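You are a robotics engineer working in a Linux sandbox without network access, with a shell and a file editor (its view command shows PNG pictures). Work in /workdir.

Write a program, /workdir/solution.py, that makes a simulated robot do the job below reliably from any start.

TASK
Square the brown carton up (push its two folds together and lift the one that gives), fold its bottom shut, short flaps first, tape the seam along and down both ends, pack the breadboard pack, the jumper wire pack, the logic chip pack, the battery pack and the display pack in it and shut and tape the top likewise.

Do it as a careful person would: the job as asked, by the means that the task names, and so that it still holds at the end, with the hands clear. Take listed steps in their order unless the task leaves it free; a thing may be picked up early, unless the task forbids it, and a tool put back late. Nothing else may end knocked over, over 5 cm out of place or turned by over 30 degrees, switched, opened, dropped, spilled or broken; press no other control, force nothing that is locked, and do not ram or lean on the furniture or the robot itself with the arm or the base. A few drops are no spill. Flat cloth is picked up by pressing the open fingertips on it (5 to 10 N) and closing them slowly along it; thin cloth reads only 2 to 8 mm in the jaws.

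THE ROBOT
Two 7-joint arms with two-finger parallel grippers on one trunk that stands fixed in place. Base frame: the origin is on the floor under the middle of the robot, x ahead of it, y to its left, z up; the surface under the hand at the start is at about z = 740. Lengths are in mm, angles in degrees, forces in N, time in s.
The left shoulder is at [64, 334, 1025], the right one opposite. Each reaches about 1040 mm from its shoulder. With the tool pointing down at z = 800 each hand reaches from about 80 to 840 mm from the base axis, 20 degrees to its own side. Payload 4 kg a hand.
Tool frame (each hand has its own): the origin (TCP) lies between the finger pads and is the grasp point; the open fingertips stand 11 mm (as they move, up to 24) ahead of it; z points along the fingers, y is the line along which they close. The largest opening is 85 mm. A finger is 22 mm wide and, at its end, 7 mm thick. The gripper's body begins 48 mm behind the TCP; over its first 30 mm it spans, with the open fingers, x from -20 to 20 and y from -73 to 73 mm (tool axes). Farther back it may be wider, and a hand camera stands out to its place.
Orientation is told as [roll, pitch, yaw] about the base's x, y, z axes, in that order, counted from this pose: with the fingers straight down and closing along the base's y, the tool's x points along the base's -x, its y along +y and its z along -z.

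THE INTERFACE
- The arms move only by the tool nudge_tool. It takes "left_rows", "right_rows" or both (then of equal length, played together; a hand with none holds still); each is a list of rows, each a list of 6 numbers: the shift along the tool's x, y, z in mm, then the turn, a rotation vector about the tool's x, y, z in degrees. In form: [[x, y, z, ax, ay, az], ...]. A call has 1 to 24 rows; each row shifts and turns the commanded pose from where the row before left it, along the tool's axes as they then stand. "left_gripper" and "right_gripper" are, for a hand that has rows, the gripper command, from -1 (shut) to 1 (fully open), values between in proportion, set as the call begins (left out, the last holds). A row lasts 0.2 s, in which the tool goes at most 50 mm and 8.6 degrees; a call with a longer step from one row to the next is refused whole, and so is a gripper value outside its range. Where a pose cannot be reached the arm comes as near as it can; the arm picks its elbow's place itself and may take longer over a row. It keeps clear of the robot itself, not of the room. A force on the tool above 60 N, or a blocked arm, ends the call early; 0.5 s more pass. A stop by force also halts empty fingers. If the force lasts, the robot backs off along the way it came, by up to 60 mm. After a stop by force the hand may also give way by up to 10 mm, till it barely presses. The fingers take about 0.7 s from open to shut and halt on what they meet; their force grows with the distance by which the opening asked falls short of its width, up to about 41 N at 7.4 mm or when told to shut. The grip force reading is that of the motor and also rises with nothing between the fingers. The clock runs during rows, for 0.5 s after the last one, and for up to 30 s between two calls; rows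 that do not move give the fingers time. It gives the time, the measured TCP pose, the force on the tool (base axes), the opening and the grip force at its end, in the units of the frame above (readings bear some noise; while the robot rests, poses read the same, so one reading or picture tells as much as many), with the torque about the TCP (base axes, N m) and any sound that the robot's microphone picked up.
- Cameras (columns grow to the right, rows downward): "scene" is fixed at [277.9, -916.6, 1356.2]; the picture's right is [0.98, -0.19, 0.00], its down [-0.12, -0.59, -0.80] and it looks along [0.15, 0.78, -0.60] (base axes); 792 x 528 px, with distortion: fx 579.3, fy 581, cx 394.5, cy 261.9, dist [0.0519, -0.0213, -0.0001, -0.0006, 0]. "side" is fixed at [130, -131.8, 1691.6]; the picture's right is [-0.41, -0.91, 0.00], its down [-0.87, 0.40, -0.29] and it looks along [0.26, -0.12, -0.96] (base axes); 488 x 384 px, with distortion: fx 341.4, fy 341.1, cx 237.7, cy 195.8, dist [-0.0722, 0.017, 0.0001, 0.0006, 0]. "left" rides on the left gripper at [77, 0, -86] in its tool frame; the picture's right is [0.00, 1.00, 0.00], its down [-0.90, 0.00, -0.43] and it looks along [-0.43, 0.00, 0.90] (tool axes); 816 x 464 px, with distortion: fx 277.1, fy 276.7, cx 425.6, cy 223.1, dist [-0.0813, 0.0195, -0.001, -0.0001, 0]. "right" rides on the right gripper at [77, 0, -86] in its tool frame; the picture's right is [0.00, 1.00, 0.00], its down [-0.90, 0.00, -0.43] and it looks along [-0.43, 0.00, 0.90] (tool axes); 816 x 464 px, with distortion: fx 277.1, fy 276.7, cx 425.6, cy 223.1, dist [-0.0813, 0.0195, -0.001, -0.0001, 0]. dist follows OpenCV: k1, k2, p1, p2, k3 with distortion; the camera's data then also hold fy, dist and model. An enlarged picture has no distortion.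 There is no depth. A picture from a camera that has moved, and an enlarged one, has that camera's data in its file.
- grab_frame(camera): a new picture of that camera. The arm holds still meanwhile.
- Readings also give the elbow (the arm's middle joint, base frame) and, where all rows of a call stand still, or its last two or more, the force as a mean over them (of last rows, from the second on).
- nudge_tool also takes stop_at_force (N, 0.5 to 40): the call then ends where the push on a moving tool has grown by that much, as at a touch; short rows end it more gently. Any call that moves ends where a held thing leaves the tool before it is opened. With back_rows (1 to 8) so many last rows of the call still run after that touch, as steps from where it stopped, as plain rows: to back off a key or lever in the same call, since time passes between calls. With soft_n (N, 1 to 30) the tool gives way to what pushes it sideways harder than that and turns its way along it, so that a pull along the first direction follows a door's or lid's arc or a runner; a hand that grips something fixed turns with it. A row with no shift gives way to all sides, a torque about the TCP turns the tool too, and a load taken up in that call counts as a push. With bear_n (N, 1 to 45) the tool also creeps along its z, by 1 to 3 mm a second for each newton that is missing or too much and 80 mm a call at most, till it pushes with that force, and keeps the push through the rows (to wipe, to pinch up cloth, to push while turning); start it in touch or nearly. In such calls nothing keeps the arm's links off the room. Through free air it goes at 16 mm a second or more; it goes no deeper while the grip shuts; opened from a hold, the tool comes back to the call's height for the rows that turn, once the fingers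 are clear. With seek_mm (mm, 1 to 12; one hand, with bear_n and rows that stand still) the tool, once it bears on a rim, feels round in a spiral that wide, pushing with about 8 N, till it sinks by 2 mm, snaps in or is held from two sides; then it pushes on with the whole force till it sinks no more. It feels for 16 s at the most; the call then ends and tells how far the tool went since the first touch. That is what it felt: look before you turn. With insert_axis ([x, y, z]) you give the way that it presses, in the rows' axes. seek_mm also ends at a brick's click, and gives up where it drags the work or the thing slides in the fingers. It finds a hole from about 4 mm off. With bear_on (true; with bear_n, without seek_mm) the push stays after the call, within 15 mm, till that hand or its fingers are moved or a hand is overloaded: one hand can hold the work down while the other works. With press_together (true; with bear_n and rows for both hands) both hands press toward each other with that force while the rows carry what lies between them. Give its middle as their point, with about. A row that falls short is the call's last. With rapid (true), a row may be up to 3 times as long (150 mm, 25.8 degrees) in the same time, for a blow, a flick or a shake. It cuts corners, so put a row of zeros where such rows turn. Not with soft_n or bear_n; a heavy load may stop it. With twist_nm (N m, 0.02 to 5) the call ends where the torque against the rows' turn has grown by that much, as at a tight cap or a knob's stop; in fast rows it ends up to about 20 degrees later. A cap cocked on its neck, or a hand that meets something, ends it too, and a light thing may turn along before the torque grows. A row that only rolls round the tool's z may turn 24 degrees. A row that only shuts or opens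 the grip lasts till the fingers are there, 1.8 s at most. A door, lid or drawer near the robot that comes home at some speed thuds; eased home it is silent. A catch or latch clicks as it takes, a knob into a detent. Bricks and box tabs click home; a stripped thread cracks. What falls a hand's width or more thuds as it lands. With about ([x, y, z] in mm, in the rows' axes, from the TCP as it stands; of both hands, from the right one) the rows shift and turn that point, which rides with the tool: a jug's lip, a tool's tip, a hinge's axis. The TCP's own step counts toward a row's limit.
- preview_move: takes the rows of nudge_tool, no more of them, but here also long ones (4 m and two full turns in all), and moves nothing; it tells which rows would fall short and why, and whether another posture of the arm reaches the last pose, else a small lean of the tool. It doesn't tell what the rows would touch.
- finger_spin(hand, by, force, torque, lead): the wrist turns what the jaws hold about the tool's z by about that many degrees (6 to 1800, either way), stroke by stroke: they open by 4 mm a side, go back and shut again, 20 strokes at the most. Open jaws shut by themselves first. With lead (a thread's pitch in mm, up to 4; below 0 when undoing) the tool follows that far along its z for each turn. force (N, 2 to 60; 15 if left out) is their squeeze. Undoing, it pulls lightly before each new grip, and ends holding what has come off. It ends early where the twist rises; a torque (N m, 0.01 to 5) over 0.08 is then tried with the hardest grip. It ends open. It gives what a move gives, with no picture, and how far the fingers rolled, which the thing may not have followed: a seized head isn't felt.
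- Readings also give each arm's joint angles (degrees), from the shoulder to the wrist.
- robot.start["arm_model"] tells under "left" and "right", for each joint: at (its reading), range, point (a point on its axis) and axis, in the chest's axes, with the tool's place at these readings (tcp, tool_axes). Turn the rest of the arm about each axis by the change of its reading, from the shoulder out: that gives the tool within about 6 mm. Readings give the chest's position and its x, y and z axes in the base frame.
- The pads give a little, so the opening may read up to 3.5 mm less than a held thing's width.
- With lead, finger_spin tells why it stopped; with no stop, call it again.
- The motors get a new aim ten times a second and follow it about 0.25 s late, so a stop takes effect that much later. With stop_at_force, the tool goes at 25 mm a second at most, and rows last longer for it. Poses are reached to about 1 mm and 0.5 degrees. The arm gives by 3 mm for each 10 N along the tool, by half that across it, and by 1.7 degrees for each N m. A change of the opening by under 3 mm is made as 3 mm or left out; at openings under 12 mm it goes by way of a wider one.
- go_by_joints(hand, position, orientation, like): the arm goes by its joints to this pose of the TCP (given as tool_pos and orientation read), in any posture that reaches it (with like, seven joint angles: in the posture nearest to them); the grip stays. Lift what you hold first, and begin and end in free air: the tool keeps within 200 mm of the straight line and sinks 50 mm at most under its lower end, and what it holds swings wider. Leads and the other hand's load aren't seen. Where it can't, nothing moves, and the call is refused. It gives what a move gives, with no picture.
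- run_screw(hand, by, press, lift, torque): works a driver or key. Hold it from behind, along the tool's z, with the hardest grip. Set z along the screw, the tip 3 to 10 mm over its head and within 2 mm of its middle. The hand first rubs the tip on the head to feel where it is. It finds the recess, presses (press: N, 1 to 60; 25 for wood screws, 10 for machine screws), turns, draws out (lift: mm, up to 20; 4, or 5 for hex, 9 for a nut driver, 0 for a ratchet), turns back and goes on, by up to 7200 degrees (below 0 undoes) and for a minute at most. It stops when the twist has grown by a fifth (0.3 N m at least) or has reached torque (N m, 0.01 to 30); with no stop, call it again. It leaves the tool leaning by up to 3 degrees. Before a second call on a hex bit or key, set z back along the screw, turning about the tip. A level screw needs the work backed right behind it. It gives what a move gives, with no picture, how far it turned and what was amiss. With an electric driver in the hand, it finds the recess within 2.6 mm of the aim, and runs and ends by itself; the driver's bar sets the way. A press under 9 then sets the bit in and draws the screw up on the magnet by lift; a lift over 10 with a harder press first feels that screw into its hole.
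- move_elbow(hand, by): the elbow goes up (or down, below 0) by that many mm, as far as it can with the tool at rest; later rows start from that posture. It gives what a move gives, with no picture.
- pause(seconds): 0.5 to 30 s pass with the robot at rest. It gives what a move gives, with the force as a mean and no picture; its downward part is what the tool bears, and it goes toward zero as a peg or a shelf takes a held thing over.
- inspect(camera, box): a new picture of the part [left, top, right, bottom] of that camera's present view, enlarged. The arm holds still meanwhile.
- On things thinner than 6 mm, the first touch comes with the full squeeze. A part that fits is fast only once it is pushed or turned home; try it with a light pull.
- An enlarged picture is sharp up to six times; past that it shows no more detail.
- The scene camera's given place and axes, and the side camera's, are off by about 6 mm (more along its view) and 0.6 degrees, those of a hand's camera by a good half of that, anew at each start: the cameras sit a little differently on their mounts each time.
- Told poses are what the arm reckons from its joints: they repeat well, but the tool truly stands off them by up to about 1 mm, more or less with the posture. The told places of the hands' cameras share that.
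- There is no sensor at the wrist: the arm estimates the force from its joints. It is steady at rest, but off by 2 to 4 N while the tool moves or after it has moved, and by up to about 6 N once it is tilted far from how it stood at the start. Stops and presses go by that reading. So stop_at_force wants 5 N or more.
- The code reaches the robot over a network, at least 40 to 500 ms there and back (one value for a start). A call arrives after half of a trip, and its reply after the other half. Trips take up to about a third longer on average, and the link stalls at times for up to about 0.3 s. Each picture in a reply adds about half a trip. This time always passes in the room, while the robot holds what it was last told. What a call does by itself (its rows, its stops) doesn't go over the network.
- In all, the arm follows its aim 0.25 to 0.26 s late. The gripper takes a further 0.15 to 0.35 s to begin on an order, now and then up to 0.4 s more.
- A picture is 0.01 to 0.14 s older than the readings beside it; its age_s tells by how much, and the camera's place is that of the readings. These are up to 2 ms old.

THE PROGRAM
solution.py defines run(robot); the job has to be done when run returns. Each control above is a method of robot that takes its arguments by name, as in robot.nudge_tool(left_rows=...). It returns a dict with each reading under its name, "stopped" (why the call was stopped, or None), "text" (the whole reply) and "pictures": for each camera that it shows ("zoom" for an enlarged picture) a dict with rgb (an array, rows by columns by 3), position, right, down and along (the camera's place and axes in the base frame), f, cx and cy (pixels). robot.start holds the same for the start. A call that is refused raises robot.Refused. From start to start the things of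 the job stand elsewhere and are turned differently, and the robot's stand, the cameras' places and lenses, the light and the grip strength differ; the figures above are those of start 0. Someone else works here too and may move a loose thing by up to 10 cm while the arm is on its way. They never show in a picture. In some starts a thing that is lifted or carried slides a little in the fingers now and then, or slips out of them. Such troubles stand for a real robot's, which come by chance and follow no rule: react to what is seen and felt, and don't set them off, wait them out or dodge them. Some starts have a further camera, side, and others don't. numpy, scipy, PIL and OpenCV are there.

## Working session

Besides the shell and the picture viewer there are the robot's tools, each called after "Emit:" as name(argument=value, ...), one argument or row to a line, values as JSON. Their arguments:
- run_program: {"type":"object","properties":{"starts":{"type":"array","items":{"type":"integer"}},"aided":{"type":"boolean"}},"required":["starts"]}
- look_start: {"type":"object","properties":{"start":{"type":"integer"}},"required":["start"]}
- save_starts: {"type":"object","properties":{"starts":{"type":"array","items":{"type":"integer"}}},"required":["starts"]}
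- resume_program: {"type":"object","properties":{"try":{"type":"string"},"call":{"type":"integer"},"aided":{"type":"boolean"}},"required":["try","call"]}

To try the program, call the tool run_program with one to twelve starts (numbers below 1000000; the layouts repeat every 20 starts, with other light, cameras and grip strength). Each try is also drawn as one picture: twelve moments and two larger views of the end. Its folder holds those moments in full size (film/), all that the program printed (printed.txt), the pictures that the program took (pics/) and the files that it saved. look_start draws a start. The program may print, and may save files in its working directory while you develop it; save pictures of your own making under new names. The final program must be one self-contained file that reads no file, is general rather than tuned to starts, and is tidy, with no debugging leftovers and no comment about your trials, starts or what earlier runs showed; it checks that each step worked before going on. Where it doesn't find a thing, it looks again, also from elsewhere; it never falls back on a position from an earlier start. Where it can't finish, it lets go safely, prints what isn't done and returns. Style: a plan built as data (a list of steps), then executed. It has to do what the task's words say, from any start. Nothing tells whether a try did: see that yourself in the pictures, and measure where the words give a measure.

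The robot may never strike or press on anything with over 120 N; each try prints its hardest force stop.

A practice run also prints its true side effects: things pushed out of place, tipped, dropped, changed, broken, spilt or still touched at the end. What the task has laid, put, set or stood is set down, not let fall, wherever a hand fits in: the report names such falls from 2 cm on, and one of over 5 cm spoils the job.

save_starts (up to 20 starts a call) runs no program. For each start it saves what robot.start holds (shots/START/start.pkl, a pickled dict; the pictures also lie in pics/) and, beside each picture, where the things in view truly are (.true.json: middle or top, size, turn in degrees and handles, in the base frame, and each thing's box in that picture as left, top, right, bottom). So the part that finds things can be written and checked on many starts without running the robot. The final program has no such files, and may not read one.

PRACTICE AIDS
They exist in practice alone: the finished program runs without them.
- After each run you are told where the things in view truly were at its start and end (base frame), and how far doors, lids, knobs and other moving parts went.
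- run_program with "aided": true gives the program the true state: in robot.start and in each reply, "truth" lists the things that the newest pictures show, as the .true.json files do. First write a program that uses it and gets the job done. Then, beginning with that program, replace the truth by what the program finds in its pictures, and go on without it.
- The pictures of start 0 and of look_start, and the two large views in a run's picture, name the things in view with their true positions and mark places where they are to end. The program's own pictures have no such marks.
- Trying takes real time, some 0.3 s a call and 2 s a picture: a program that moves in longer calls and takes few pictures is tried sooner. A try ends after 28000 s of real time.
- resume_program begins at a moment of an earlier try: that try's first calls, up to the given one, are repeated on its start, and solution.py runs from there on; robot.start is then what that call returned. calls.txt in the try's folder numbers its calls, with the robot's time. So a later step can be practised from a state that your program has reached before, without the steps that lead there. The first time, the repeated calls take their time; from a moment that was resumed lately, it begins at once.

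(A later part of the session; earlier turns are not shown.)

```bash
cd /workdir && sed -n 330,647p src/d_job.py; cat src/e_run.py
```

```text
            arms.move(right=way + [goal @ pinch], step=15, turn=5)
            arms.move(rw=40, wait=3)
            arms.move(right=raised(goal @ pinch, 80))
            self.carton = carton._replace(frame=goal @ T([0, 0, -LID]))
            top = self.look_at_carton()
        if not self.is_placed(wanted):
            raise Trouble('the carton does not stay at the work place')

    def is_placed(self, yaw):
        frame = self.carton.frame
        return norm(frame[:2, 3] - self.place) < 15 and abs(wrap(heading(frame[:3, 0]) - yaw)) < 6

    # ------------------------------------------------------------ flaps

    def fold_short_flaps(self, bend):
        """Both hands push the short flaps in past level at once, and hold them till they have set."""
        arms = self.arms
        self.turn_carton(ACROSS)
        top = self.carton.top()

        def pose(hand, fold, gap=0.):
            side = SIDE[hand]
            out = np.array([0, side, 0.])
            normal = out * cos(fold) + UP * sin(fold)
            point = [0, side * LENGTH, SHORT_HINGE - LID] + 55 * (UP * cos(fold) - out * sin(fold)) + normal * (CARD + gap)
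            return top @ touching(point, normal, attitude(90 * side, 12, 90 * side), 0)

        def both(folds, gap=0., lift=0., **options):
            arms.move(**{h: [raised(pose(h, f, gap), lift) for f in folds] for h in HANDS}, **options)

        both([0], 18, 70, lw=0, rw=0)
        self.check_unmoved()
        both([0], 18)
        both(np.linspace(0, bend, 10), step=12)
        dev.note('bent')  #dev
        arms.pause(12)
        both(np.linspace(bend, 60, 5), step=20)
        both([55], 10, 80)
        if self.expect(self.carton.folded(0, 0, 0.6 * bend)).flaps[2] < 30:
            raise Trouble('the short flaps have not stayed in')

    def fold_long_flaps(self):
        """The right hand keeps the short flaps level while the left folds its flap; then the right folds its own."""
        arms = self.arms
        self.turn_carton()
        top = self.carton.top()

        def bridge(height):
            return top @ tips_at([50, 0, SHORT_HINGE - LID + CARD + height], attitude(0), OPEN)

        def on_edge(fold, gap=0.):
            lean = np.interp(fold, [0, 50], [24, 40])
            edge = np.array([-WIDTH + FLAP * sin(fold) - CARD * cos(fold), 20, FLAP * cos(fold) + CARD * (sin(fold) - 1)])
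            slope = min(lean, 90 - fold)
            heel = edge - 14 * np.array([cos(slope), 0, sin(slope)]) + [0, 0, gap]
            axes = attitude(0, lean, 180)
            return top @ tips_at(heel + FINGER * axes[:, 0], axes, 60)

        def outside(fold, gap=0.):
            normal = np.array([cos(fold), 0, sin(fold)])
            point = np.array([WIDTH - 55 * sin(fold), 10, 55 * cos(fold) - CARD]) + normal * (CARD + gap)
            return top @ touching(point, normal, attitude(0, 28, 0), 60)

        start = self.carton.flaps[0]
        arms.move(left=on_edge(start, 50), right=bridge(130), lw=60, rw=OPEN)
        self.check_unmoved()
        arms.move(left=on_edge(start, 8), right=bridge(35), step=30)
        arms.move(right=bridge(-2), step=12)
        dev.note('bridge')  #dev
        arms.move(left=[on_edge(max(start, fold), gap) for fold, gap in ((0, -5), (10, -6), (20, -6))], step=6)
        dev.note('n20')  #dev
        arms.move(left=[on_edge(max(start, 35), -5), on_edge(50, -4)], step=8)
        dev.note('n50')  #dev
        arms.keep_pressing('left')
        arms.move(right=[bridge(60), bridge(110)], step=30)
        arms.move(left=[on_edge(65, -4), on_edge(80, -4), on_edge(90, -11)], right=raised(outside(0, 20), 50), rw=60, step=12)
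        arms.keep_pressing('left')
        dev.note('n90')  #dev
        arms.move(right=[outside(0, 20), outside(0, 5)], step=25)
        arms.move(right=[outside(fold) for fold in (0, 10, 20, 35)] + [outside(50, -1), outside(68, -3)], step=8)
        dev.note('f68')  #dev
        arms.keep_pressing('right')
        arms.move(left=[on_edge(90), on_edge(75), on_edge(60), on_edge(45), on_edge(40, 30)], step=15)
        arms.move(right=[outside(80, -4), outside(90, -6)], step=8)
        dev.note('f90')  #dev
        arms.pause(5)
        arms.move(right=[outside(75), outside(60), outside(45), raised(outside(40), 40)], step=15)
        if min(self.expect(*(self.carton.folded(*long, 88) for long in ((48, 48), (48, 8), (8, 48)))).flaps[:2]) < 35:
            raise Trouble('the long flaps have not stayed in')

    # ------------------------------------------------------------ packing

    def pack(self, name):
        """Take a pack across its width and set it on its stack in the carton."""
        arms, pack = self.arms, PACKS[name]
        width, height = pack.size[1:]
        lean, facing, along = ((0, -90, 35), (15, 90, -53))[pack.stack]
        if not self.packed or self.eyes.carton_has_moved(self.carton):
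            self.turn_carton(ACROSS)
        self.take_pack(name, tips_at([0, 0, 7 - height / 2], attitude(0, lean, 0), width))
        floor = CARD - SHORT_HINGE + sum(PACKS[other].size[2] for other in self.packed if PACKS[other].stack == pack.stack)
        stack = self.carton.frame @ T([0, along, floor + height / 2])
        goal = self.carton.frame @ tips_at([0, along, floor + 7], attitude(facing, lean, facing), width)
        arms.move(left=raised(goal, self.over_carton() - goal[2, 3]))
        self.check_unmoved()
        held = self.eyes.pack_in_hand(name, inv(self.taken_from) @ self.packs[name])
        slid = stack[:3, 3] - (goal @ held)[:3, 3]
        dev.note('over', f1(slid))  #dev
        self.set_pack_down(T(np.clip(slid, -8, 20 * UP + 8)) @ goal)
        inside = self.eyes.pack(name, stack[:3, 3], 40)
        if inside is None:
            print('The %s was set down in the carton, but is not seen to lie level there.' % name)
        self.packed.append(name)

    def over_carton(self):
        return self.carton.highest() + 35

    def take_pack(self, name, grip):
        arms, width = self.arms, PACKS[name].size[1]

        def awkward(pose):
            roll = abs(wrap(heading(pose[:3, 0]) - arms.outward('left', pose)))
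            room = distance_to(self.carton.frame, (2 * WIDTH, 2 * LENGTH), at(pose, HAND))
            return roll / 20 + max(roll - 165, 0) * 9 + max(25 - room, 0) + max(stretch('left', pose) - 640, 0)

        def around():
            return min((self.packs[name] @ T(rotation=Rz(turn)) @ grip for turn in (0, 180)), key=awkward)

        def above():
            return within_reach('left', raised(around(), self.over_carton() - around()[2, 3]))

        if name not in self.packs:
            self.look_at_pack(name)
        arms.go(left=above(), lw=width + 14)
        self.look_at_pack(name)
        for attempt in range(3):
            if not arms.is_near('left', around(), 250, 30):
                arms.move(left=above())
            arms.move(left=raised(around(), 55))
            self.look_at_pack(name)
            if arms.is_near('left', raised(around(), 55)):
                break
        else:
            raise Trouble('the %s was not found at rest' % name)
        arms.move(left=raised(around(), 28), step=20)
        if arms.move(left=around(), step=6, stop_at_force=9) and arms.pose('left')[2, 3] > around()[2, 3] + 4:
            raise Trouble('the fingers did not get down beside the %s' % name)
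        arms.move(lw=0, wait=4)
        dev.note('grip ' + name)  #dev
        if abs(arms.opening('left') - width + 1) > 5:
            raise Trouble('the fingers did not close on the %s' % name)
        arms.holding['left'], self.taken_from = width, around()
        arms.move(left=raised(around(), 30), step=12)
        arms.move(left=above(), step=35)

    def set_pack_down(self, goal):
        arms = self.arms
        above, width = raised(goal, self.over_carton() - goal[2, 3]), arms.holding['left']
        arms.move(left=[above, raised(goal, 16)], step=25)
        arms.move(left=raised(goal, -8), step=3, stop_at_force=6)
        dev.note('set', f1(arms.pose('left')[:3, 3] - goal[:3, 3]))  #dev
        arms.holding['left'] = 0
        arms.move(lw=width + 8, wait=3)
        arms.move(left=[raised(goal, 30), above], step=35)

    # ------------------------------------------------------------ the tape gun

    def take_gun(self, lean=GUN_LEAN, lift=200):
        arms, grip = self.arms, gun_grip(lean)
        if arms.holding['right']:
            return
        arms.go(right=over_gun(self.gun), rw=50)
        self.look_at_gun()
        for attempt in range(3):
            arms.go(right=raised(self.gun @ grip, 60))
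            closer = self.eyes.gun(self.gun)
            self.gun = self.gun if closer is None else closer
            if arms.is_near('right', raised(self.gun @ grip, 60)):
                break
        if self.gun_home is None:
            self.gun_home = self.gun
        arms.move(right=raised(self.gun @ grip, 35), step=20)
        if arms.move(right=self.gun @ grip, step=6, stop_at_force=12):
            raise Trouble('the fingers did not get down beside the handle')
        arms.move(rw=0, wait=5)
        if not 17 < arms.opening('right') < 27:
            raise Trouble('the fingers did not close on the handle')
        arms.holding['right'], self.grip = 22, grip
        arms.move(right=raised(self.gun @ grip, 30), step=12)
        arms.move(right=raised(self.gun @ grip, lift), step=30)
        dev.note('gun')  #dev

    def lay_gun(self, where):
        arms = self.arms
        arms.move(right=raised(where @ self.grip, max(40, arms.aimed['right'][2, 3] - where[2, 3])))
        arms.move(right=raised(where @ self.grip, 40), step=35)
        grip = where @ self.eyes.grip(self.grip)
        arms.move(right=raised(grip, 15), step=20)
        arms.move(right=raised(grip, -8), step=4, stop_at_force=7)
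        dev.note('down', f1(arms.pose('right')[:3, 3] - grip[:3, 3]))  #dev
        arms.holding['right'], self.gun = 0, where
        arms.move(rw=50, wait=4)
        arms.move(right=[raised(arms.aimed['right'], 60), over_gun(where)], step=35)
        self.look_at_gun()

    def gun_lies_at(self, where):
        off = step_between(where, self.gun)
        return not self.arms.holding['right'] and norm(off[:3]) < 20 and norm(off[3:]) < 12

    def move_gun(self, where):
        self.take_gun(min(handle_lean(self.gun), handle_lean(where)), 40)
        self.lay_gun(where)
        self.gun_rest = where

    def put_gun_down(self):
        if self.arms.holding['right']:
            self.lay_gun(self.gun_home if self.gun_rest is None else self.gun_rest)

    def put_gun_back(self):
        self.put_gun_down()
        if self.gun_home is not None and not self.gun_lies_at(self.gun_home):
            self.move_gun(self.gun_home)
            if not self.gun_lies_at(self.gun_home):
                raise Trouble('the tape gun does not lie where it lay')

    def tape_seam(self):
        """Roll the tape up the far end, along the seam and down the near end, while the left hand holds."""
        arms = self.arms
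        self.take_gun()
        arms.fly('right', T([40, 0, 0]) @ raised(self.gun @ self.grip, 200))
        self.grip = self.eyes.grip(self.grip)
        top = self.look_at_carton()

        def straddle(height):
            axes = attitude(43, 25, 223)
            return top @ tips_at(np.array([0, -55, height]) + FINGER * axes[:, 0], axes, OPEN)

        def anchor(height, x=-58):
            axes = attitude(0, 45, 180)
            return top @ tips_at(np.array([x, 0, height]) + FINGER * axes[:, 0], axes, OPEN)

        def roll(*stages, **options):
            arms.move(right=[top @ gun_upright(*stage) @ self.grip for stage in stages], **options)

        def beside(u):
            return top @ T([150, 0, 60], Ry(-35)) @ gun_upright(u, 0, -25) @ self.grip

        end = LENGTH + CARD + ROLLER
        arms.move(left=straddle(70))
        self.check_unmoved()
        arms.move(left=[straddle(45), straddle(-12)], step=12)
        arms.keep_pressing('left')
        dev.note('straddle')  #dev
        arms.move(right=beside(110))
        roll((end + 10, 30, -5), (end + 12, 5, -3))
        self.grip = self.eyes.grip(self.grip)
        roll((end + 8, -TAB, 1), step=25)
        dev.note('free')  #dev
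        roll((end - 8, -TAB, 1), step=5, wait=1)
        dev.note('wall')  #dev
        roll((end - 8, -6, 1), step=8)
        dev.note('up')  #dev
        roll((end - 8, 4, 1), (end - 11, 10, 0), (end - 20, 9.5, 0), (end - 30, 7, 0), step=4)
        dev.note('corner')  #dev
        roll((35, 6, -5), step=10)
        dev.note('half')  #dev
        arms.keep_pressing('right')
        arms.move(left=straddle(40), step=20)
        arms.move(left=[T(top[:3, :3] @ [-80, -10, 0]) @ straddle(50), anchor(40, -75), anchor(10)], step=35)
        arms.move(left=anchor(-13), step=8)
        arms.keep_pressing('left')
        self.grip = self.eyes.grip(self.grip)
        dev.note('anchor')  #dev
        roll((-10, 6, -15), (-60, 5, -38), (-104, 5, -52), step=10, turn=4)
        dev.note('end')  #dev
        roll((10 - end, 7, -52), (2 - end, 5, -52), (-end - 10, 2, -52), (-end - 10, -9, -52), (7 - end, -10, -52), step=4)
        dev.note('over')  #dev
        roll((7 - end, -TAB, -52), step=8)
        dev.note('down')  #dev
        roll((4 - end, -TAB, -40), (-1 - end, -TAB, -25), step=6, turn=3)
        dev.note('cut')  #dev
        roll((-end - 30, -TAB, -20), step=15)
        roll((-end - 35, 30, -30), step=25)
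        arms.move(left=[anchor(10), anchor(90, -110)], step=30)
        arms.move(right=beside(-end))
        dev.note('away')  #dev
        arms.move(right=T([40, 0, 0]) @ raised(self.gun @ self.grip, 200))
        arms.go(right=arms.aimed['right'])
        if min(self.expect(self.carton.folded(90, 90, 90)).flaps[:2]) < 78:
            raise Trouble('the tape does not hold the flaps shut')
        self.check_tape()

    def check_tape(self):
        """Look for the tape on the seam and, from beyond each end, on that end."""
        top = self.carton.top()
        for side in (0, 1, -1):
            if side:
                self.arms.move(left=camera_over(at(top, [0, 190 * side, 0]), top[2, 3] - TABLE + 190, WATCH, 25))
            if not self.eyes.tape(top, side):
                raise Trouble('the tape is missing on the %s' % ('seam', 'far end', 'near end')[side])


def plan():
    """The steps of the job: what each does, the method that does it and that method's arguments."""
    def shut(end, bend):
        return [('fold the short %s flaps' % end, Job.fold_short_flaps, bend),
                ('fold the long %s flaps' % end, Job.fold_long_flaps),
                ('tape the %s' % end, Job.tape_seam),
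                ('put the tape gun down', Job.put_gun_back if end == 'top' else Job.put_gun_down)]

    return [('find the things', Job.survey),
            ('square the carton up', Job.square_carton),
            ('stand it bottom up', Job.stand_bottom_up),
            *shut('bottom', 125),
            ('turn the carton on its end', Job.stand_on_end),
            ('turn the carton on its bottom', Job.stand_on_bottom),
            *[('pack the %s' % name, Job.pack, name) for name in PACKS],
            *shut('top', 103)]


def carry_out(job, what, method, *arguments):
    """Do one step. After a trouble the hands draw back and the step begins anew. Tells whether it got done."""
    for attempt in range(TRIES):
        try:
            method(job, *arguments)
            return True
        except Trouble as trouble:
            print('Could not %s: %s.' % (what, trouble))
            dev.trouble(trouble)  #dev
            job.retreat()
    return False


def run(robot):
    job, steps = Job(robot), plan()
    dev.begin(job)  #dev
    for number, step in enumerate(steps):
        if not dev.step(number, step[0]): continue  #dev
        if not carry_out(job, *step):
            job.let_go()
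            print('Not done: %s.' % '; '.join(rest[0] for rest in steps[number:]))
            return
    dev.log('DONE t%.0f calls %d pics %d' % (job.arms.now['t'], dev.n, dev.pics))  #dev
    print('The carton is packed, and taped at the bottom and at the top.')
```

```bash
cd /workdir && cat src/c_eyes.py src/c_real.py
```

```text
def colours(image):
    """Hue, saturation and value."""
    return np.moveaxis(cv2.cvtColor(image / 255, cv2.COLOR_RGB2HSV), 2, 0)


def tinted(image, hues, least):
    hue, saturation, value = colours(image)
    return ((hue - hues[0]) % 360 < hues[1] - hues[0]) & (saturation > least) & (value > 0.07)


def mat_mask(image):
    return tinted(image, (95, 175), 0.15)


def card_mask(view):
    red, green, blue = np.moveaxis(view.smooth, 2, 0)
    return (red > 1.14 * green) & (red > 1.55 * blue) & (red > 15)


def red_patches(view):
    """The outlines of the red patches in a picture, the largest first."""
    mask = tinted(view.smooth, (-20, 17), 0.25) & (view.smooth[..., 0] > 30) & (view.clear > 0)
    mask = cv2.morphologyEx(mask.astype(np.uint8), cv2.MORPH_OPEN, np.ones((3, 3), np.uint8))
    patches = cv2.findContours(mask, cv2.RETR_EXTERNAL, cv2.CHAIN_APPROX_NONE)[0]
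    return sorted((p[:, 0].astype(float) for p in patches if cv2.contourArea(p) > 60), key=len, reverse=True)


def dark_ring(view, patch):
    """The middle of the dark line round a patch."""
    rim = patch[view.inside(patch, 7)][::2]
    out = rim - patch.mean(0)
    out /= norm(out, axis=1, keepdims=True)
    steps = np.arange(-4, 5.01, 0.25)
    darkest = view.sample(view.smooth[..., 0], rim[:, None] + out[:, None] * steps[:, None]).argmin(1)
    return (rim + out * steps[darkest, None])[(darkest > 2) & (darkest < len(steps) - 3)]


def off_hub(view, ring, gun):
    """How far the ring's pixels lie from the hub's rim, with the gun at this pose."""
    into = inv(gun @ T(HUB_AT))
    rays, eye = view.rays(ring) @ into[:3, :3].T, at(into, view.pose[:3, 3])
    return norm(eye[:2] - rays[:, :2] * eye[2] / rays[:, 2:], axis=1) - HUB


def gun_on_table(view):
    """The pose of the gun as it lies, from its red hub and handle."""
    level = TABLE + GUN_SIZE[2] / 2
    patches = red_patches(view)[:8]
    for patch in patches:
        middle = view.on_level(patch, level + HUB_AT[2])[:, :2]
        if not 1.6 * HUB < np.ptp(middle, axis=0).max() < 2.4 * HUB:
            continue
        ring = dark_ring(view, patch)
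        if len(ring) < 15:
            continue
        fit = least_squares(lambda xy: off_hub(view, ring, T(np.r_[xy - HUB_AT[:2], level])), middle.mean(0),
                            loss='soft_l1', f_scale=0.5)
        if np.percentile(abs(fit.fun), 70) > 1.8:
            continue
        for other in patches:
            centre, size, _ = cv2.minAreaRect(view.on_level(other, level)[:, :2].astype(np.float32))
            ahead = fit.x - centre
            if other is not patch and 60 < max(size) < 160 and min(size) < 50 and 85 < norm(ahead) < 160:
                axes = Rz(heading(ahead) - np.degrees(np.arcsin((HUB_AT[1] - HANDLE_AT[1]) / norm(ahead))))
                return T(np.r_[fit.x - (axes @ HUB_AT)[:2], level], axes)
    return None


def gun_in_hand(view, tool, grip):
    """The tool's pose in the gun's frame, from the hub as the holding hand's camera sees it."""
    def slid(numbers):
        return T(HANDLE_AT + numbers[:3], Ry(numbers[3]) @ Rx(numbers[4])) @ T(-HANDLE_AT)

    gun, steady = tool @ inv(grip), np.array([0.01, 0.05, 0.02, 0.01, 0.05])
    expected = view.pixels(at(gun, HUB_AT))[0]
    for patch in red_patches(view)[:3]:
        if norm(patch.mean(0) - expected) < 110 and np.ptp(patch[:, 0]) > 110:
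            ring = dark_ring(view, patch)
            if len(ring) > 50:
                fit = least_squares(lambda numbers: np.r_[off_hub(view, ring, gun @ slid(numbers)), numbers * steady],
                                    np.zeros(5), loss='soft_l1', f_scale=0.2)
                if np.percentile(abs(fit.fun), 70) < 0.4 and (abs(fit.x) < [25, 6, 25, 18, 8]).all():
                    return inv(slid(fit.x * [1, 1, 1, 1, 0])) @ grip
    return None


def along_edges(corners, count):
    """Points on the edges of four-cornered faces, and the edges' directions there."""
    ways = np.roll(corners, -1, 1) - corners
    shares = (np.arange(count)[:, None] + 0.5) / count
    return corners[:, :, None] + ways[:, :, None] * shares, np.repeat(ways[:, :, None], count, 2)


def silhouette(view, corners, scale):
    """A picture, at this scale, of where these faces are seen."""
    image = np.zeros((view.size[::-1] * scale).astype(int), np.uint8)
    rims = np.linspace(corners, np.roll(corners, -1, 1), 4, endpoint=False, axis=2)
    for rim in view.pixels(rims).reshape(len(corners), -1, 2):
        cv2.fillPoly(image, [np.round(((np.clip(rim, -999, 1999) + 0.5) * scale - 0.5) * 16).astype(np.int32)], 1, shift=4)
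    return image


def place_roughly(view, mask, corners_at, height, yaws, reach):
    """The shift and the turn at which a model covers most of a mask and least of what lies round it."""
    scale, numbers = 0.25, np.zeros(3)
    small = cv2.resize(((mask - 0.4) * view.clear).astype(np.float32), None, fx=scale, fy=scale, interpolation=cv2.INTER_AREA)
    for reach, turns in ((reach, yaws), (30, (-6, -3, 0, 3, 6)), (10, (-2, 0, 2))):
        middle = np.r_[corners_at(numbers)[..., :2].mean((0, 1)), height]
        pixel = view.pixels(middle)[0]
        pad = int(reach * scale * view.lens[0, 0] / norm(middle - view.pose[:3, 3])) + 1
        wide, tried = np.pad(small, pad), []
        for turn in turns:
            inner = silhouette(view, corners_at(numbers + [0, 0, turn]), scale)
            shape = 2. * inner - cv2.dilate(inner, np.ones((7, 7), np.uint8))
            _, score, _, where = cv2.minMaxLoc(cv2.matchTemplate(wide, shape.astype(np.float32), cv2.TM_CCORR))
            tried.append((score - 0.2 * abs(numbers[2] + turn), turn, where))
        _, turn, where = max(tried)
        numbers += np.r_[(view.on_level(pixel + (np.array(where) - pad) / scale, height)[0] - middle)[:2], turn]
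    return numbers


def fit_silhouette(view, image, corners_at, start, spread, reaches, least):
    """Fit a model's numbers so that its silhouette lies on the image's falling edges."""
    numbers = np.array(start, float)
    for reach in reaches:
        corners = corners_at(numbers)
        points, ways = (part.reshape(-1, 3) for part in along_edges(corners, 20))
        rays, pixels = points - view.pose[:3, 3], view.pixels(points)
        out = np.cross(ways, rays)
        out *= (norm(rays, axis=1) / np.maximum(norm(out, axis=1), 1e-9) / view.lens[0, 0])[:, None]
        covered = silhouette(view, corners, 2)
        left, right = (view.sample(covered, 2 * np.array([view.pixels(points + side * k * out) for k in (1, 2.5)]) + 0.5)
                       for side in (1, -1))
        rim = np.flatnonzero((abs(left.sum(0, int) - right.sum(0, int)) == 2) & view.inside(pixels))
        rim = rim[np.unique(pixels[rim] // 4, axis=0, return_index=True)[1]]
        if len(rim) < 20:
            return numbers, 0.
        beyond = (out * np.where(left[0], -1, 1)[:, None])[rim]

        def outline(trial):
            found = along_edges(corners_at(trial), 20)[0].reshape(-1, 3)[rim]
            return found, found + beyond

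        numbers, share = fit_outline(view, image, outline, numbers, (reach,), least, spread, start)
    dev_rim[0] = outline(numbers)[0]  #dev
    return numbers, share


def carton_in(view, guess, reach=130, yaws=range(-30, 31, 6)):
    """The carton as the picture shows it, the share of its outline that fits, and how well it covers the card."""
    mask = card_mask(view)
    red, green, blue = np.moveaxis(view.smooth, 2, 0)
    warmth = 2 * red - green - blue
    rough = place_roughly(view, mask, lambda numbers: guess.varied(np.r_[numbers, np.zeros(5)]).corners(),
                          (guess.highest() + guess.frame[2, 3]) / 2, yaws, reach)
    skew = 10 if guess.frame[2, 0] > 0.9 and guess.skew > -80 else 0.7 if guess.frame[2, 2] > 0.9 else 0.05
    spread = np.r_[30, 30, 10, skew, np.where(abs(guess.flaps - 45) < 38, 2, 0.1)]
    least = 0.1 * np.median(warmth[mask]) if mask.any() else 5
    numbers, share = fit_silhouette(view, warmth, lambda numbers: guess.varied(numbers).corners(),
                                    np.r_[rough, np.zeros(5)], spread, (10, 6, 4, 3), least)
    found = guess.varied(numbers)
    inner = silhouette(view, found.corners(), 1)
    near = (cv2.dilate(inner, np.ones((31, 31), np.uint8)) & view.clear) > 0
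    return found, share, (mask & near & (inner > 0)).sum() / max(((mask | (inner > 0)) & near).sum(), 1)


def table_edges(views):
    """The x of the mat's front edge and the y of its right edge."""
    fronts, rights = [], []
    for view in views:
        image, seen, places = view.from_above([500, -450, TABLE], 500, 4)
        mat = cv2.morphologyEx((mat_mask(image) & seen).astype(np.uint8), cv2.MORPH_OPEN, np.ones((3, 3), np.uint8)) > 0
        for edges, axis in ((fronts, 0), (rights, 1)):
            for cells, lit, where in zip(*(np.moveaxis(part, axis, 1) for part in (mat, seen, places))):
                first = cells.argmax()
                if cells.sum() > 15 and first > 5 and lit[first - 5]:
                    edges.append(where[first, axis])
    return [np.percentile(edges, 20) if len(edges) > 10 else None for edges in (fronts, rights)]


def tray_in(view, front):
    """The pose of the black tray."""
    image, seen, places = view.from_above([front + 250, 60, TABLE + 8], 330, 2)
    hue, saturation, value = colours(image)
    mat = np.median(value[mat_mask(image) & seen]) if (mat_mask(image) & seen).any() else 0.5
    dark = seen & (places[..., 0] > front - 8) & (value < 0.75 * mat) & ~tinted(image, (90, 250), 0.17) & (saturation < 0.45)
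    dark = cv2.morphologyEx(dark.astype(np.uint8), cv2.MORPH_OPEN, np.ones((2, 2), np.uint8))
    for patch in cv2.findContours(dark, cv2.RETR_EXTERNAL, cv2.CHAIN_APPROX_SIMPLE)[0]:
        centre, size, turn = cv2.minAreaRect(places[patch[:, 0, 1], patch[:, 0, 0], :2].astype(np.float32))
        if (abs(np.sort(size)[::-1] - TRAY[:2]) < 30).all():
            return T([*centre, TABLE + TRAY[2] / 2], Rz(turn + 90 * (size[1] > size[0])))
    return None


def fit_pack(view, pack, pose_at, start, spread, reaches):
    """Fit the edges of a pack's top and of the white label on it."""
    length, width, height = pack.size
    faces = np.array([box(T(), pack.size)[-1], box(T([LABEL_AT, 0, 0]), (LABEL, width - 7, height))[-1, ::-1]])
    points, ways = (part.reshape(-1, 3) for part in along_edges(faces, 14))
    beyond = points + 0.3 * np.cross(ways, UP) / norm(ways, axis=1, keepdims=True)
    numbers, share = fit_outline(view, np.ptp(view.smooth, axis=2), lambda trial: at(pose_at(trial), [points, beyond]),
                                 start, reaches, 4, spread)
    dev_rim[0], dev_rim[2:] = at(pose_at(numbers), points), [share]  #dev
    return share, numbers


def pack_in(view, pack, near, reach):
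    """The pose of a pack that lies level near a point."""
    length, width, height = pack.size
    image, seen, places = view.from_above(near + UP * height / 2, reach + 60, 2)
    _, saturation, value = colours(image)
    signal = seen * (tinted(image, pack.hues, 0.36).astype(np.float32) - ((saturation < 0.3) & (value > 0.45)))
    cells, tried = np.moveaxis(np.mgrid[-60:61:2, -60:61:2], 0, 2), []
    for yaw in range(0, 360, 6):
        x, y = np.moveaxis(cells @ Rz(yaw)[:2, :2], 2, 0)
        inside = (abs(x) < length / 2) & (abs(y) < width / 2)
        label = (abs(x - LABEL_AT) < LABEL / 2) & (abs(y) < width / 2 - 3)
        barcode = (abs(x + length / 2 - 9) < 4) & (abs(y) < width / 2 - 8)
        ring = (abs(x) < length / 2 + 7) & (abs(y) < width / 2 + 7) & ~inside
        pattern = sum(weight * part / part.sum() for weight, part in (
            (0.7, inside & ~label & ~barcode), (-0.4, label), (-0.1, barcode), (-0.3, ring)))
        score = cv2.matchTemplate(signal, pattern.astype(np.float32), cv2.TM_CCORR)
        tried.append((score.max(), yaw, np.unravel_index(score.argmax(), score.shape)))
    score, yaw, (row, column) = max(tried)
    dev_rim[1:] = [score]  #dev

    def lying(numbers):
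        return T([*numbers[:2], near[2]], Rz(numbers[2]))

    grain = view.lens[0, 0] / norm(near - view.pose[:3, 3])
    share, numbers = fit_pack(view, pack, lying, [*places[row + 30, column + 30, :2], yaw], 10, (int(2 + 3 * grain), 4, 3))
    return lying(numbers) if min(score, share) > 0.45 else None


def pack_in_hand(view, pack, pose):
    """The pose of a held pack, which may have slid and pivoted between the fingers."""
    def slid(numbers):
        return pose @ T(numbers[:3], Ry(numbers[3]))

    fits = [fit_pack(view, pack, slid, [x, 0, z, 0], [10, 1, 3, 3], (10, 6, 3)) for x in (0, -6, 6, -12, 12) for z in (0, -7)]
    share, numbers = max(fits, key=lambda fit: fit[0] * (abs(fit[1]) < [20, 5, 15, 25]).all() - 0.003 * norm(fit[1]))
    dev_rim[2:] = [share]  #dev
    return slid(numbers) if share > 0.6 and norm(numbers) < 30 else pose


def tape_share(view, top, end):
    """How much of the seam (end 0), or of the first stretch down an end (1 or -1), differs from the bare card beside it."""
    if end:
        line_of_tape = np.linspace([0, end * (LENGTH + CARD), -8], [0, end * (LENGTH + CARD), -26], 10)
    else:
        line_of_tape = np.linspace([0, -98, 0], [0, 98, 0], 50)

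    def strip(offsets):
        points = at(top, line_of_tape[:, None] + np.outer(offsets, [1, 0, 0]))
        return np.median(colours(view.sample(view.smooth, view.pixels(points).reshape(len(points), -1, 2)))[1:], 2)

    bare = strip([-56, -50, -44, 44, 50, 56])
    differs = [abs(np.log((strip(side * np.array([6, 9, 12])) + 0.02) / (bare + 0.02))).sum(0) for side in (-1, 1)]
    dev_rim[1:] = [np.percentile(differs, [5, 25, 50, 75])]  #dev
    return (np.min(differs, 0) > 0.15).mean()


dev_rim = [0]  #dev
class Eyes:
    """Takes pictures and finds the things in them."""

    def __init__(self, arms):
        self.arms = arms
        self.fitted = {hand: [] for hand in HANDS}      # each fit of a hand camera's place, and how well it fitted
        self.mounts = {}
        for hand in HANDS:
            if arms.now['t'] > 1: continue  #dev
            self.calibrate(hand, arms.now['pictures'][hand])
        self.scene = None       # the fixed camera's view when the carton was last measured
        self.looked = None      # and the time of it

    def calibrate(self, hand, picture):
        """Improve the camera's place on the hand by a picture of the open fingers."""
        self.fitted[hand].append(find_mount(picture, self.arms.pose(hand)))
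        poses, shares = zip(*self.fitted[hand])
        place = np.average([pose[:3, 3] for pose in poses], 0, np.power(shares, 8) + 1e-9)
        self.mounts[hand] = T(place, poses[-1][:3, :3])

    def view(self, hand):
        picture = self.arms.picture(hand)
        if self.arms.opening(hand) > OPEN - 1 and len(self.fitted[hand]) < 5:
            self.calibrate(hand, picture)
        view = View(picture, self.arms.pose(hand) @ self.mounts[hand])
        view.hide_fingers(self.arms.pose(hand), self.arms.opening(hand))
        return view

    def survey(self):
        """The table's front and right edges, the tray, the flat carton and the gun; None for what isn't found."""
        left, right = self.view('left'), self.view('right')
        front, side = table_edges([left, right])
        carton, share, _ = carton_in(left, lying_carton(T([450, -195, TABLE]), FLAT), 250, range(-48, 49, 6))
        dev.seen('survey', (front, side, share, [m[1] for h in HANDS for m in self.fitted[h]]))  #dev
        return front, side, front and tray_in(left, front), carton if share > 0.5 else None, gun_on_table(right)

    def carton(self, hand, guesses):
        """The carton by the model that fits best, or None. The first model has the benefit of the doubt."""
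        view = self.view(hand)
        fits = [carton_in(view, guess) for guess in guesses]
        best = int(np.argmax([share + 3 * cover + 0.12 * (number == 0) for number, (_, share, cover) in enumerate(fits)]))
        found, share, cover = fits[best]
        dev.seen('carton', (guesses, fits, best))  #dev
        if share < 0.45 or cover < 0.7:
            return None
        self.scene = View(self.arms.picture('scene'))
        self.looked = self.arms.now['t']
        return found

    def just_looked(self):
        return self.looked == self.arms.now['t']

    def carton_has_moved(self, carton):
        """Whether the fixed camera now sees the mat where it saw the carton."""
        view = View(self.arms.picture('scene'))
        bared = (silhouette(view, carton.corners(), 1) > 0) & card_mask(self.scene) & mat_mask(view.smooth)
        if self.arms.holding['left']:
            bared &= silhouette(view, box(self.arms.pose('left'), np.full(3, 110)), 1) == 0
        count = cv2.morphologyEx(bared.astype(np.uint8), cv2.MORPH_OPEN, np.ones((2, 2), np.uint8)).sum()
        dev.seen('moved', count)  #dev
        return count > 150

    def tape(self, top, end):
        share = tape_share(self.view('left'), top, end)
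        dev.seen('tape', (top, end, share))  #dev
        return share > 0.7

    def gun(self, near):
        found = gun_on_table(self.view('right'))
        dev.seen('gun', found)  #dev
        return found if found is not None and norm(found[:3, 3] - near[:3, 3]) < 250 else None

    def grip(self, grip):
        """How the right hand holds the gun by now; as before, if the picture doesn't tell."""
        found = gun_in_hand(self.view('right'), self.arms.pose('right'), grip)
        dev.seen('grip', (grip, found))  #dev
        return grip if found is None else found

    def pack(self, name, near, reach, tray=None):
        """A pack near a point: at that height, or, with the tray given, in the tray or on the mat beside it."""
        view, pack = self.view('left'), PACKS[name]
        found = pack_in(view, pack, near if tray is None else np.r_[near[:2], TRAY_FLOOR + pack.size[2] / 2], reach)
        if found is not None and tray is not None and distance_to(tray, TRAY, found[:3, 3]) > 0:
            found = pack_in(view, pack, np.r_[found[:2, 3], TABLE + pack.size[2] / 2], 20)
        dev.seen('pack', (name, near, found))  #dev
        return found

    def pack_in_hand(self, name, held):
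        """The pose of a pack in the left tool's frame, which was this when it was taken."""
        tool = self.arms.pose('left')
        found = pack_in_hand(self.view('left'), PACKS[name], tool @ held)
        dev.seen('pack', (name, (tool @ held)[:3, 3], found))  #dev
        return inv(tool) @ found
```

```bash
cd /workdir && cat src/c_view.py src/z_dev.py; cat build res; ls runs | tail -12
```

```text
# ---------------------------------------------------------------- pictures

class View:
    """A picture with its camera, whose pose is the one told unless a better one is given."""

    def __init__(self, picture, pose=None):
        self.rgb = picture['rgb']
        axes = np.stack([picture['right'], picture['down'], picture['along']], 1)
        self.pose = T(picture['position'], Rotation.from_matrix(axes).as_matrix()) if pose is None else pose
        self.lens = np.array([[picture['f'], 0, picture['cx']], [0, picture.get('fy', picture['f']), picture['cy']],
                              [0, 0, 1.]])
        self.dist = np.array(picture.get('dist', np.zeros(5)), float)
        self.size = np.array(self.rgb.shape[1::-1])
        self.smooth = cv2.GaussianBlur(self.rgb.astype(np.float32), (0, 0), 0.8)
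        self.clear = np.ones(self.rgb.shape[:2], np.uint8)

    def hide_fingers(self, tool, opening):
        """Mark the part of the picture that the hand itself fills."""
        half, tip = opening / 2, tip_ahead(opening)
        for side in (-1, 1):
            parts = ([(x, y, z) for x in (-12, 12) for y, z in ((half - 1, tip + 1), (half + 9, tip + 1),
                                                                (half - 1, tip - 42), (half + 15, tip - 30))],
                     [(x, y, z) for x in (-20, 20) for y, z in ((half - 1, tip - 41), (half + 16, tip - 41),
                                                                (half / 2 - 5, -51), (76, -68))],
                     [(20, y, z) for y in (0, 30) for z in (-50, -60)])
            for part in parts:
                hull = cv2.convexHull(self.pixels(at(tool, np.multiply(part, [1, side, 1]))).astype(np.int32))
                cv2.fillConvexPoly(self.clear, hull, 0)
        self.clear = np.minimum.accumulate(self.clear, 0)

    def pixels(self, points):
        local = at(inv(self.pose), np.reshape(points, (-1, 3)))
        x, y = local[:, :2].T / np.maximum(local[:, 2], 1)
        k1, k2, p1, p2, k3 = self.dist
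        r = np.minimum(x * x + y * y, 5)
        gain = 1 + r * (k1 + r * (k2 + r * k3))
        bent = np.stack([x * gain + 2 * p1 * x * y + p2 * (r + 2 * x * x),
                         y * gain + 2 * p2 * x * y + p1 * (r + 2 * y * y)], 1)
        return bent * np.diag(self.lens)[:2] + self.lens[:2, 2]

    def rays(self, pixels):
        flat = cv2.undistortPointsIter(np.reshape(pixels, (-1, 1, 2)).astype(float), self.lens, self.dist,
                                       None, None, (3, 20, 1e-6)).reshape(-1, 2)
        return np.c_[flat, np.ones(len(flat))] @ self.pose[:3, :3].T

    def on_level(self, pixels, height):
        """Where the pixels' rays meet a level plane."""
        rays = self.rays(pixels)
        return self.pose[:3, 3] + rays * (height - self.pose[2, 3]) / np.minimum(rays[:, 2:], -1e-3)

    def inside(self, pixels, margin=3):
        """Which pixels lie in the picture and clear of the hand."""
        column, row = np.moveaxis(np.clip(pixels, 0, self.size - 1).astype(int), -1, 0)
        return ((pixels >= margin) & (pixels < self.size - margin)).all(-1) & (self.clear[row, column] > 0)

    def from_above(self, middle, reach, grain):
        """The level plane through a point as seen from straight above: colours, what is seen, and places."""
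        steps = np.arange(-reach, reach + 1e-6, grain)
        places = np.stack(np.meshgrid(middle[0] + steps, middle[1] + steps, middle[2], indexing='ij'), -1)[:, :, 0]
        pixels = self.pixels(places).reshape(len(steps), len(steps), 2)
        return self.sample(self.smooth, pixels), self.inside(pixels, 1), places

    def sample(self, image, pixels):
        pixels = np.asarray(pixels, np.float32)
        return cv2.remap(image, pixels[..., 0], pixels[..., 1], cv2.INTER_LINEAR, borderMode=cv2.BORDER_REPLICATE)

    def edges(self, image, points, beyond, reach):
        """Where the image falls most steeply on the way from each point toward its partner in `beyond`.

        Returns the pixels found, the directions of search and the steepness there.
        """
        start = self.pixels(points)
        way = self.pixels(beyond) - start
        way /= np.maximum(norm(way, axis=1, keepdims=True), 1e-9)
        steps = np.arange(-reach - 1, reach + 1.01, 0.5)
        profile = self.sample(image, start[:, None] + way[:, None] * steps[:, None])
        fall = profile[:, :-2] - profile[:, 2:]
        best, rows = fall[:, 1:-1].argmax(1) + 1, np.arange(len(start))
        before, peak, after = (fall[rows, best + k] for k in (-1, 0, 1))
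        between = np.clip((after - before) / np.maximum(2 * (2 * peak - before - after), 1e-9), -1, 1)
        found = start + way * (steps[best + 1] + 0.5 * between)[:, None]
        return found, way, np.where(self.inside(found) & self.inside(start), peak, -1)


def fit_outline(view, image, outline, start, reaches, least, spread, expected=None):
    """Fit the numbers of a model so that its outline lies on the image's falling edges.

    outline(numbers) gives points on the edges and points just beyond them; spread tells how far each
    number may lie from the one expected. Returns the numbers and the share of the outline that fits.
    """
    numbers = np.array(start, float)
    expected = numbers if expected is None else expected
    for reach in reaches:
        found, way, steepness = view.edges(image, *outline(numbers), reach)
        seen = steepness > least

        def misses(trial):
            off = ((view.pixels(outline(trial)[0]) - found) * way).sum(1)
            return np.r_[off[seen], (trial - expected) / spread]

        result = least_squares(misses, numbers, loss='cauchy', f_scale=max(0.4, reach / 8), max_nfev=25)
        numbers = result.x
    return numbers, (abs(result.fun[:seen.sum()]) < 1.2).sum() / max((steepness != -1).sum(), len(seen) / 2)


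def line(a, b, out, count):
    """Points along an edge, and points just beyond it."""
    points = np.linspace(a, b, count)
    return points, points + 0.3 * np.asarray(out, float)


def joined(lines):
    return tuple(np.concatenate(part) for part in zip(*lines))


def find_mount(picture, tool):
    """A hand camera's pose in the tool's frame, from the light strips on the sides of the open fingers."""
    view = View(picture)
    light = view.smooth.sum(2)

    def outline(shift):
        lines = []
        for side in (-1, 1):
            inner, outer = side * 44.25, side * 49.5
            lines += [line([FINGER, inner, -24], [FINGER, inner, 4], [0, -side, 0], 20),
                      line([FINGER, outer, -25], [FINGER, outer, -14], [0, side, 0], 10),
                      line([FINGER, inner + 1.2 * side, -26.5], [FINGER, outer - 1.2 * side, -26.5], [0, 0, -1], 14)]
        return [at(tool, points + shift) for points in joined(lines)]

    grid = np.mgrid[-12:12.1:1.5, -12:12.1:1.5, -15:15.1:1.5].reshape(3, -1).T
    points, beyond = outline(np.zeros(3))
    points = points + (grid @ tool[:3, :3].T)[:, None]
    inner, outer = (view.sample(light, view.pixels(points + sign * 5 * (beyond - outline(np.zeros(3))[0]))
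                                .reshape(len(grid), -1, 2)) for sign in (-1, 1))
    best = np.clip(np.log((inner + 20) / (outer + 20)), -1, 0.5).mean(1).argmax()
    shift, share = fit_outline(view, light, outline, grid[best], (6, 5, 4, 3, 2), 0.02 * np.median(inner[best]), 10)
    return T(-shift) @ inv(tool) @ view.pose, share
import pickle, copy, traceback
np.set_printoptions(precision=1, suppress=True, linewidth=170)
def f1(v): return '('+','.join('%.1f'%x for x in v)+')'
class Dev:
    dry=False
    def __init__(s): s.n=0; s.truth={}; s.fresh=set(); s.static={}; s.kept=[]; s.end='bottom'; s.zooms=True; s.lastq={}; s.first=0; s.last=99; s.k=0; s.pics=0
    def log(s,*a):
        with open('log.txt','a') as f: f.write(' '.join(str(x) for x in a)+'\n')
    def eat(s,r):
        s.fresh=set()
        for t in r.get('truth',[]) or []: s.truth[t['name']]=t; s.fresh.add(t['name'])
    def called(s,arms,name,r):
        s.n+=1; s.eat(r)
        if name=='grab_frame':
            s.pics+=1; s.lastpic=list(r['pictures'])[0]
            if s.lastpic!='scene': s.handnow={k:v for k,v in r.items() if k not in('pictures','truth','arm_model','text')}; s.handtruth={n:s.truth[n] for n in s.fresh}; s.handpic=(s.n,s.lastpic)
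        if name in('nudge_tool','go_by_joints') and not s.dry:
            for h in HANDS:
                q=np.array(r[h+'_joint angles']); print(s.n,h[0],*q.round().astype(int),file=open('joints.txt','a')); m=min((np.array([175,126,175,145,175,117,175])-abs(q)).min(),q[3]-2)
                if (m<4 or q[5]<0) and norm(q-s.lastq.get(h,0))>40: s.log('  J#%d'%s.n,h,q.round().astype(int)); s.lastq[h]=q
        for l in r['text'].split('\n'):
            k=l.split(':')[0]
            if l and not any(k.endswith(x) for x in ('tool_pos','orientation','wrist_force','moment','opening','gripper_force','joint angles','elbow','chest position','chest axes','mean force','stops so far',"tool's z of")) and k!='t' and name in('nudge_tool','go_by_joints','pause'):
                s.log('  TXT#%d'%s.n,l[:200].replace("the force on the tool changed by as much as was asked; the commanded pose now lies on the row's line, as far along as the tool got",'touch'))
    def cs(s):
        o=[]
        for n in sorted(s.fresh):
            t=s.truth[n]
            if n=='brown carton': o.append('C(%d,%d,%d)y%d t%d'%(*t['centre'],t['yaw'],t['tilt']))
            elif n.startswith('brown carton') and 'now' in t:
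                k=''.join(w[0] for w in n.split()[2:])
                if k in('bw','rw') or (k=='lw' and abs(t['now']-90)<1.5): continue
                if abs(t['now'])>=1.5 and abs(t['now']-90)>=1: o.append(k+'=%d'%round(t['now']))
        return ' '.join(o)
    def note(s,tag,*extra):
        if s.dry: return
        a=s.job.arms; R=s.job.carton.frame[:3,:3].T if s.job.carton is not None and s.job.carton.frame[2,2]>.9 else np.eye(3)
        o='%s #%d t%.0f'%(tag,s.n,a.now['t'])
        for h in HANDS: o+=' |%s d%s F%s w%.0f'%(h[0],f1(R@a.give(h)),'('+','.join('%.0f'%x for x in R@a.force(h))+')',a.opening(h))
        if a.holding['right']: o+=' M%.2f'%(R@a.now['right_moment'])[0]
        s.log(o,'|',s.cs(),*extra)
    def zoom(s,top,size=480,c='scene'):
        if s.dry or not s.zooms: return
        a=s.job.arms; pic=s.job.eyes.scene; z=norm(top[:3,3]-pic.pose[:3,3]); u,v=pic.pixels(top[:3,3])[0]; w=size/z*pic.lens[0,0]/2
        W,H=pic.size; hh=w*H/W
        u=np.clip(u,min(w,W/2),max(W-w,W/2)); v=np.clip(v,min(hh,H/2),max(H-hh,H/2))
        a.call('inspect',camera=c,box=[int(max(0,u-w)),int(max(0,v-hh)),int(min(W,u+w)),int(min(H,v+hh))])
    def seen(s,kind,x):
        T_=s.handtruth; o=''
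        if kind=='carton':
            guesses,fits,best=x; c=fits[best][0]; x=([tuple(g) for g in guesses],[(tuple(f[0]),*f[1:]) for f in fits],best)
            o='%d of %s'%(best,' '.join('%.2f/%.2f'%f[1:] for f in fits))+' at %s yaw %.1f moved %s skew %.1f flaps %s'%(f1(c.frame[:2,3]),heading(c.frame[:3,1])-90 if abs(c.frame[2,1])<.5 else heading(c.frame[:3,0]),f1((c.frame-guesses[0].frame)[:2,3]),c.skew,c.flaps.round())
            W=[T_.get(n) for n in('brown carton','brown carton back wall','brown carton left wall','brown carton right wall')]
            for a,b in (W[:2],W[2:]):
                if a and b: o+=' err %s'%f1(c.frame[:3,3]-np.add(a['centre'],b['centre'])/2); break
        elif kind=='gun':
            t=T_.get('red tape gun'); o='None' if x is None else f1(x[:2,3])+' %.0f'%heading(x[:3,0])+(' err %s %.1f'%(f1(x[:2,3]-t['centre'][:2]),heading(x[:3,0])-t['yaw']) if t else '')
        elif kind=='grip': o='None' if x[1] is None else f1(at(gun_grip(32)@inv(x[1]),ROLLER_AT)-ROLLER_AT)+' lean %.1f'%norm(lean_and_facing(x[1])[0])
        elif kind=='pack':
            t=T_.get(x[0]); f=x[2]; o=x[0][:5]+(' None' if f is None else ' %s off %s'%(f1(f[:3,3]),f1(f[:3,3]-x[1]))+(' err %s %.1f'%(f1(f[:3,3]-t['centre']),wrap(heading(f[:3,0])-t['yaw']-90,180)) if t else ''))+' %s'%np.round(dev_rim[1:],2).tolist()
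        elif kind=='tape': o='%d %.2f %s'%(x[1],x[2],np.round(dev_rim[1],2).tolist())
        elif kind=='moved':
            if x<40: return
            o=x
        else: o=np.round(np.hstack([np.nan if v is None else v for v in x]),2).tolist()
        s.log('  %s #%d'%(kind,s.n),o)
        s.kept.append(dict(kind=kind,x=x,pic=s.handpic,now=s.handnow,truth=T_,mounts=dict(s.job.eyes.mounts),k=s.k)); pickle.dump(s.kept,open('seen.pkl','wb'))
    def save(s,k):
        j=s.job; d={a:b for a,b in j.__dict__.items() if a not in('arms','eyes','carton')}
        st=dict(job=d,carton=j.carton and tuple(j.carton),holding=j.arms.holding,end=s.end,n=s.n,k=k,eyes={a:b for a,b in j.eyes.__dict__.items() if a in('mounts','fitted')})
        pickle.dump(st,open('state_%d.pkl'%k,'wb'))
    def load(s,blob):
        import base64,zlib; st=pickle.loads(zlib.decompress(base64.b64decode(blob))); j=s.job; j.__dict__.update(st['job']); j.arms.holding=st['holding']; s.end=st['end']; s.n=st['n']; j.eyes.__dict__.update(st['eyes'])
        if st['carton']: j.carton=Carton(*st['carton'])
        j.eyes.scene=View(j.arms.picture('scene')); s.first=st['k']
    def begin(s,job):
        s.job=job; s.dry=type(job.arms.robot).__name__=='Dry'; s.eat(job.arms.now); setup(job)
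    def step(s,k,what):
        if s.first<=k<=s.last:
            s.k=k
            if not s.dry: s.save(k)
            s.log('== %d %s (after call %d, t%.0f)'%(k,what,s.n,s.job.arms.now['t'])); return True
    def trouble(s,e):
        s.log('TROUBLE',e,[f.name+':%d'%f.lineno for f in traceback.extract_tb(e.__traceback__)][1:]); s.note('trouble',s.job.arms.now['left_joint angles'],s.job.arms.now['right_joint angles'])
        if s.dry: raise SystemExit
        s.job.arms.picture('scene')
dev=Dev()
def setup(job): pass
#!/bin/bash
# build [setup.py]: development build; build final: the clean program
cd /workdir
if [ "$1" = final ]; then cat src/a_base.py src/b_model.py src/c_view.py src/c_eyes.py src/c_real.py src/d_job.py src/e_run.py | grep -v '#dev$' | python3 -c "import sys,re; print(re.sub(r'\n{4,}','\n\n\n',sys.stdin.read()).rstrip())" > solution.py
else cat src/a_base.py src/b_model.py src/c_view.py src/c_eyes.py src/c_real.py src/d_job.py src/e_run.py src/z_dev.py $1 > solution.py; fi
#!/usr/bin/env python3
"""res try k [last]: build a solution that resumes at step k of that try"""
import sys,glob,pickle,base64,zlib,os
d=sorted(glob.glob('/workdir/runs/%s'%sys.argv[1]))[0]; k=int(sys.argv[2]); raw=open('%s/state_%d.pkl'%(d,k),'rb').read()
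last=sys.argv[3] if len(sys.argv)>3 else '99'
open('/workdir/dev/m_res.py','w').write("def setup(job):\n    dev.load(%r); dev.last=%s\n"%(base64.b64encode(zlib.compress(raw)).decode(),last))
os.system('/workdir/build dev/m_res.py')
print(os.path.basename(d),'call',pickle.loads(raw)['n'])
046_start18
046_start3
046_start6
046_start9
047_start0
047_start10
047_start11
047_start14
047_start4
047_start5
047_start8
047_start9
```

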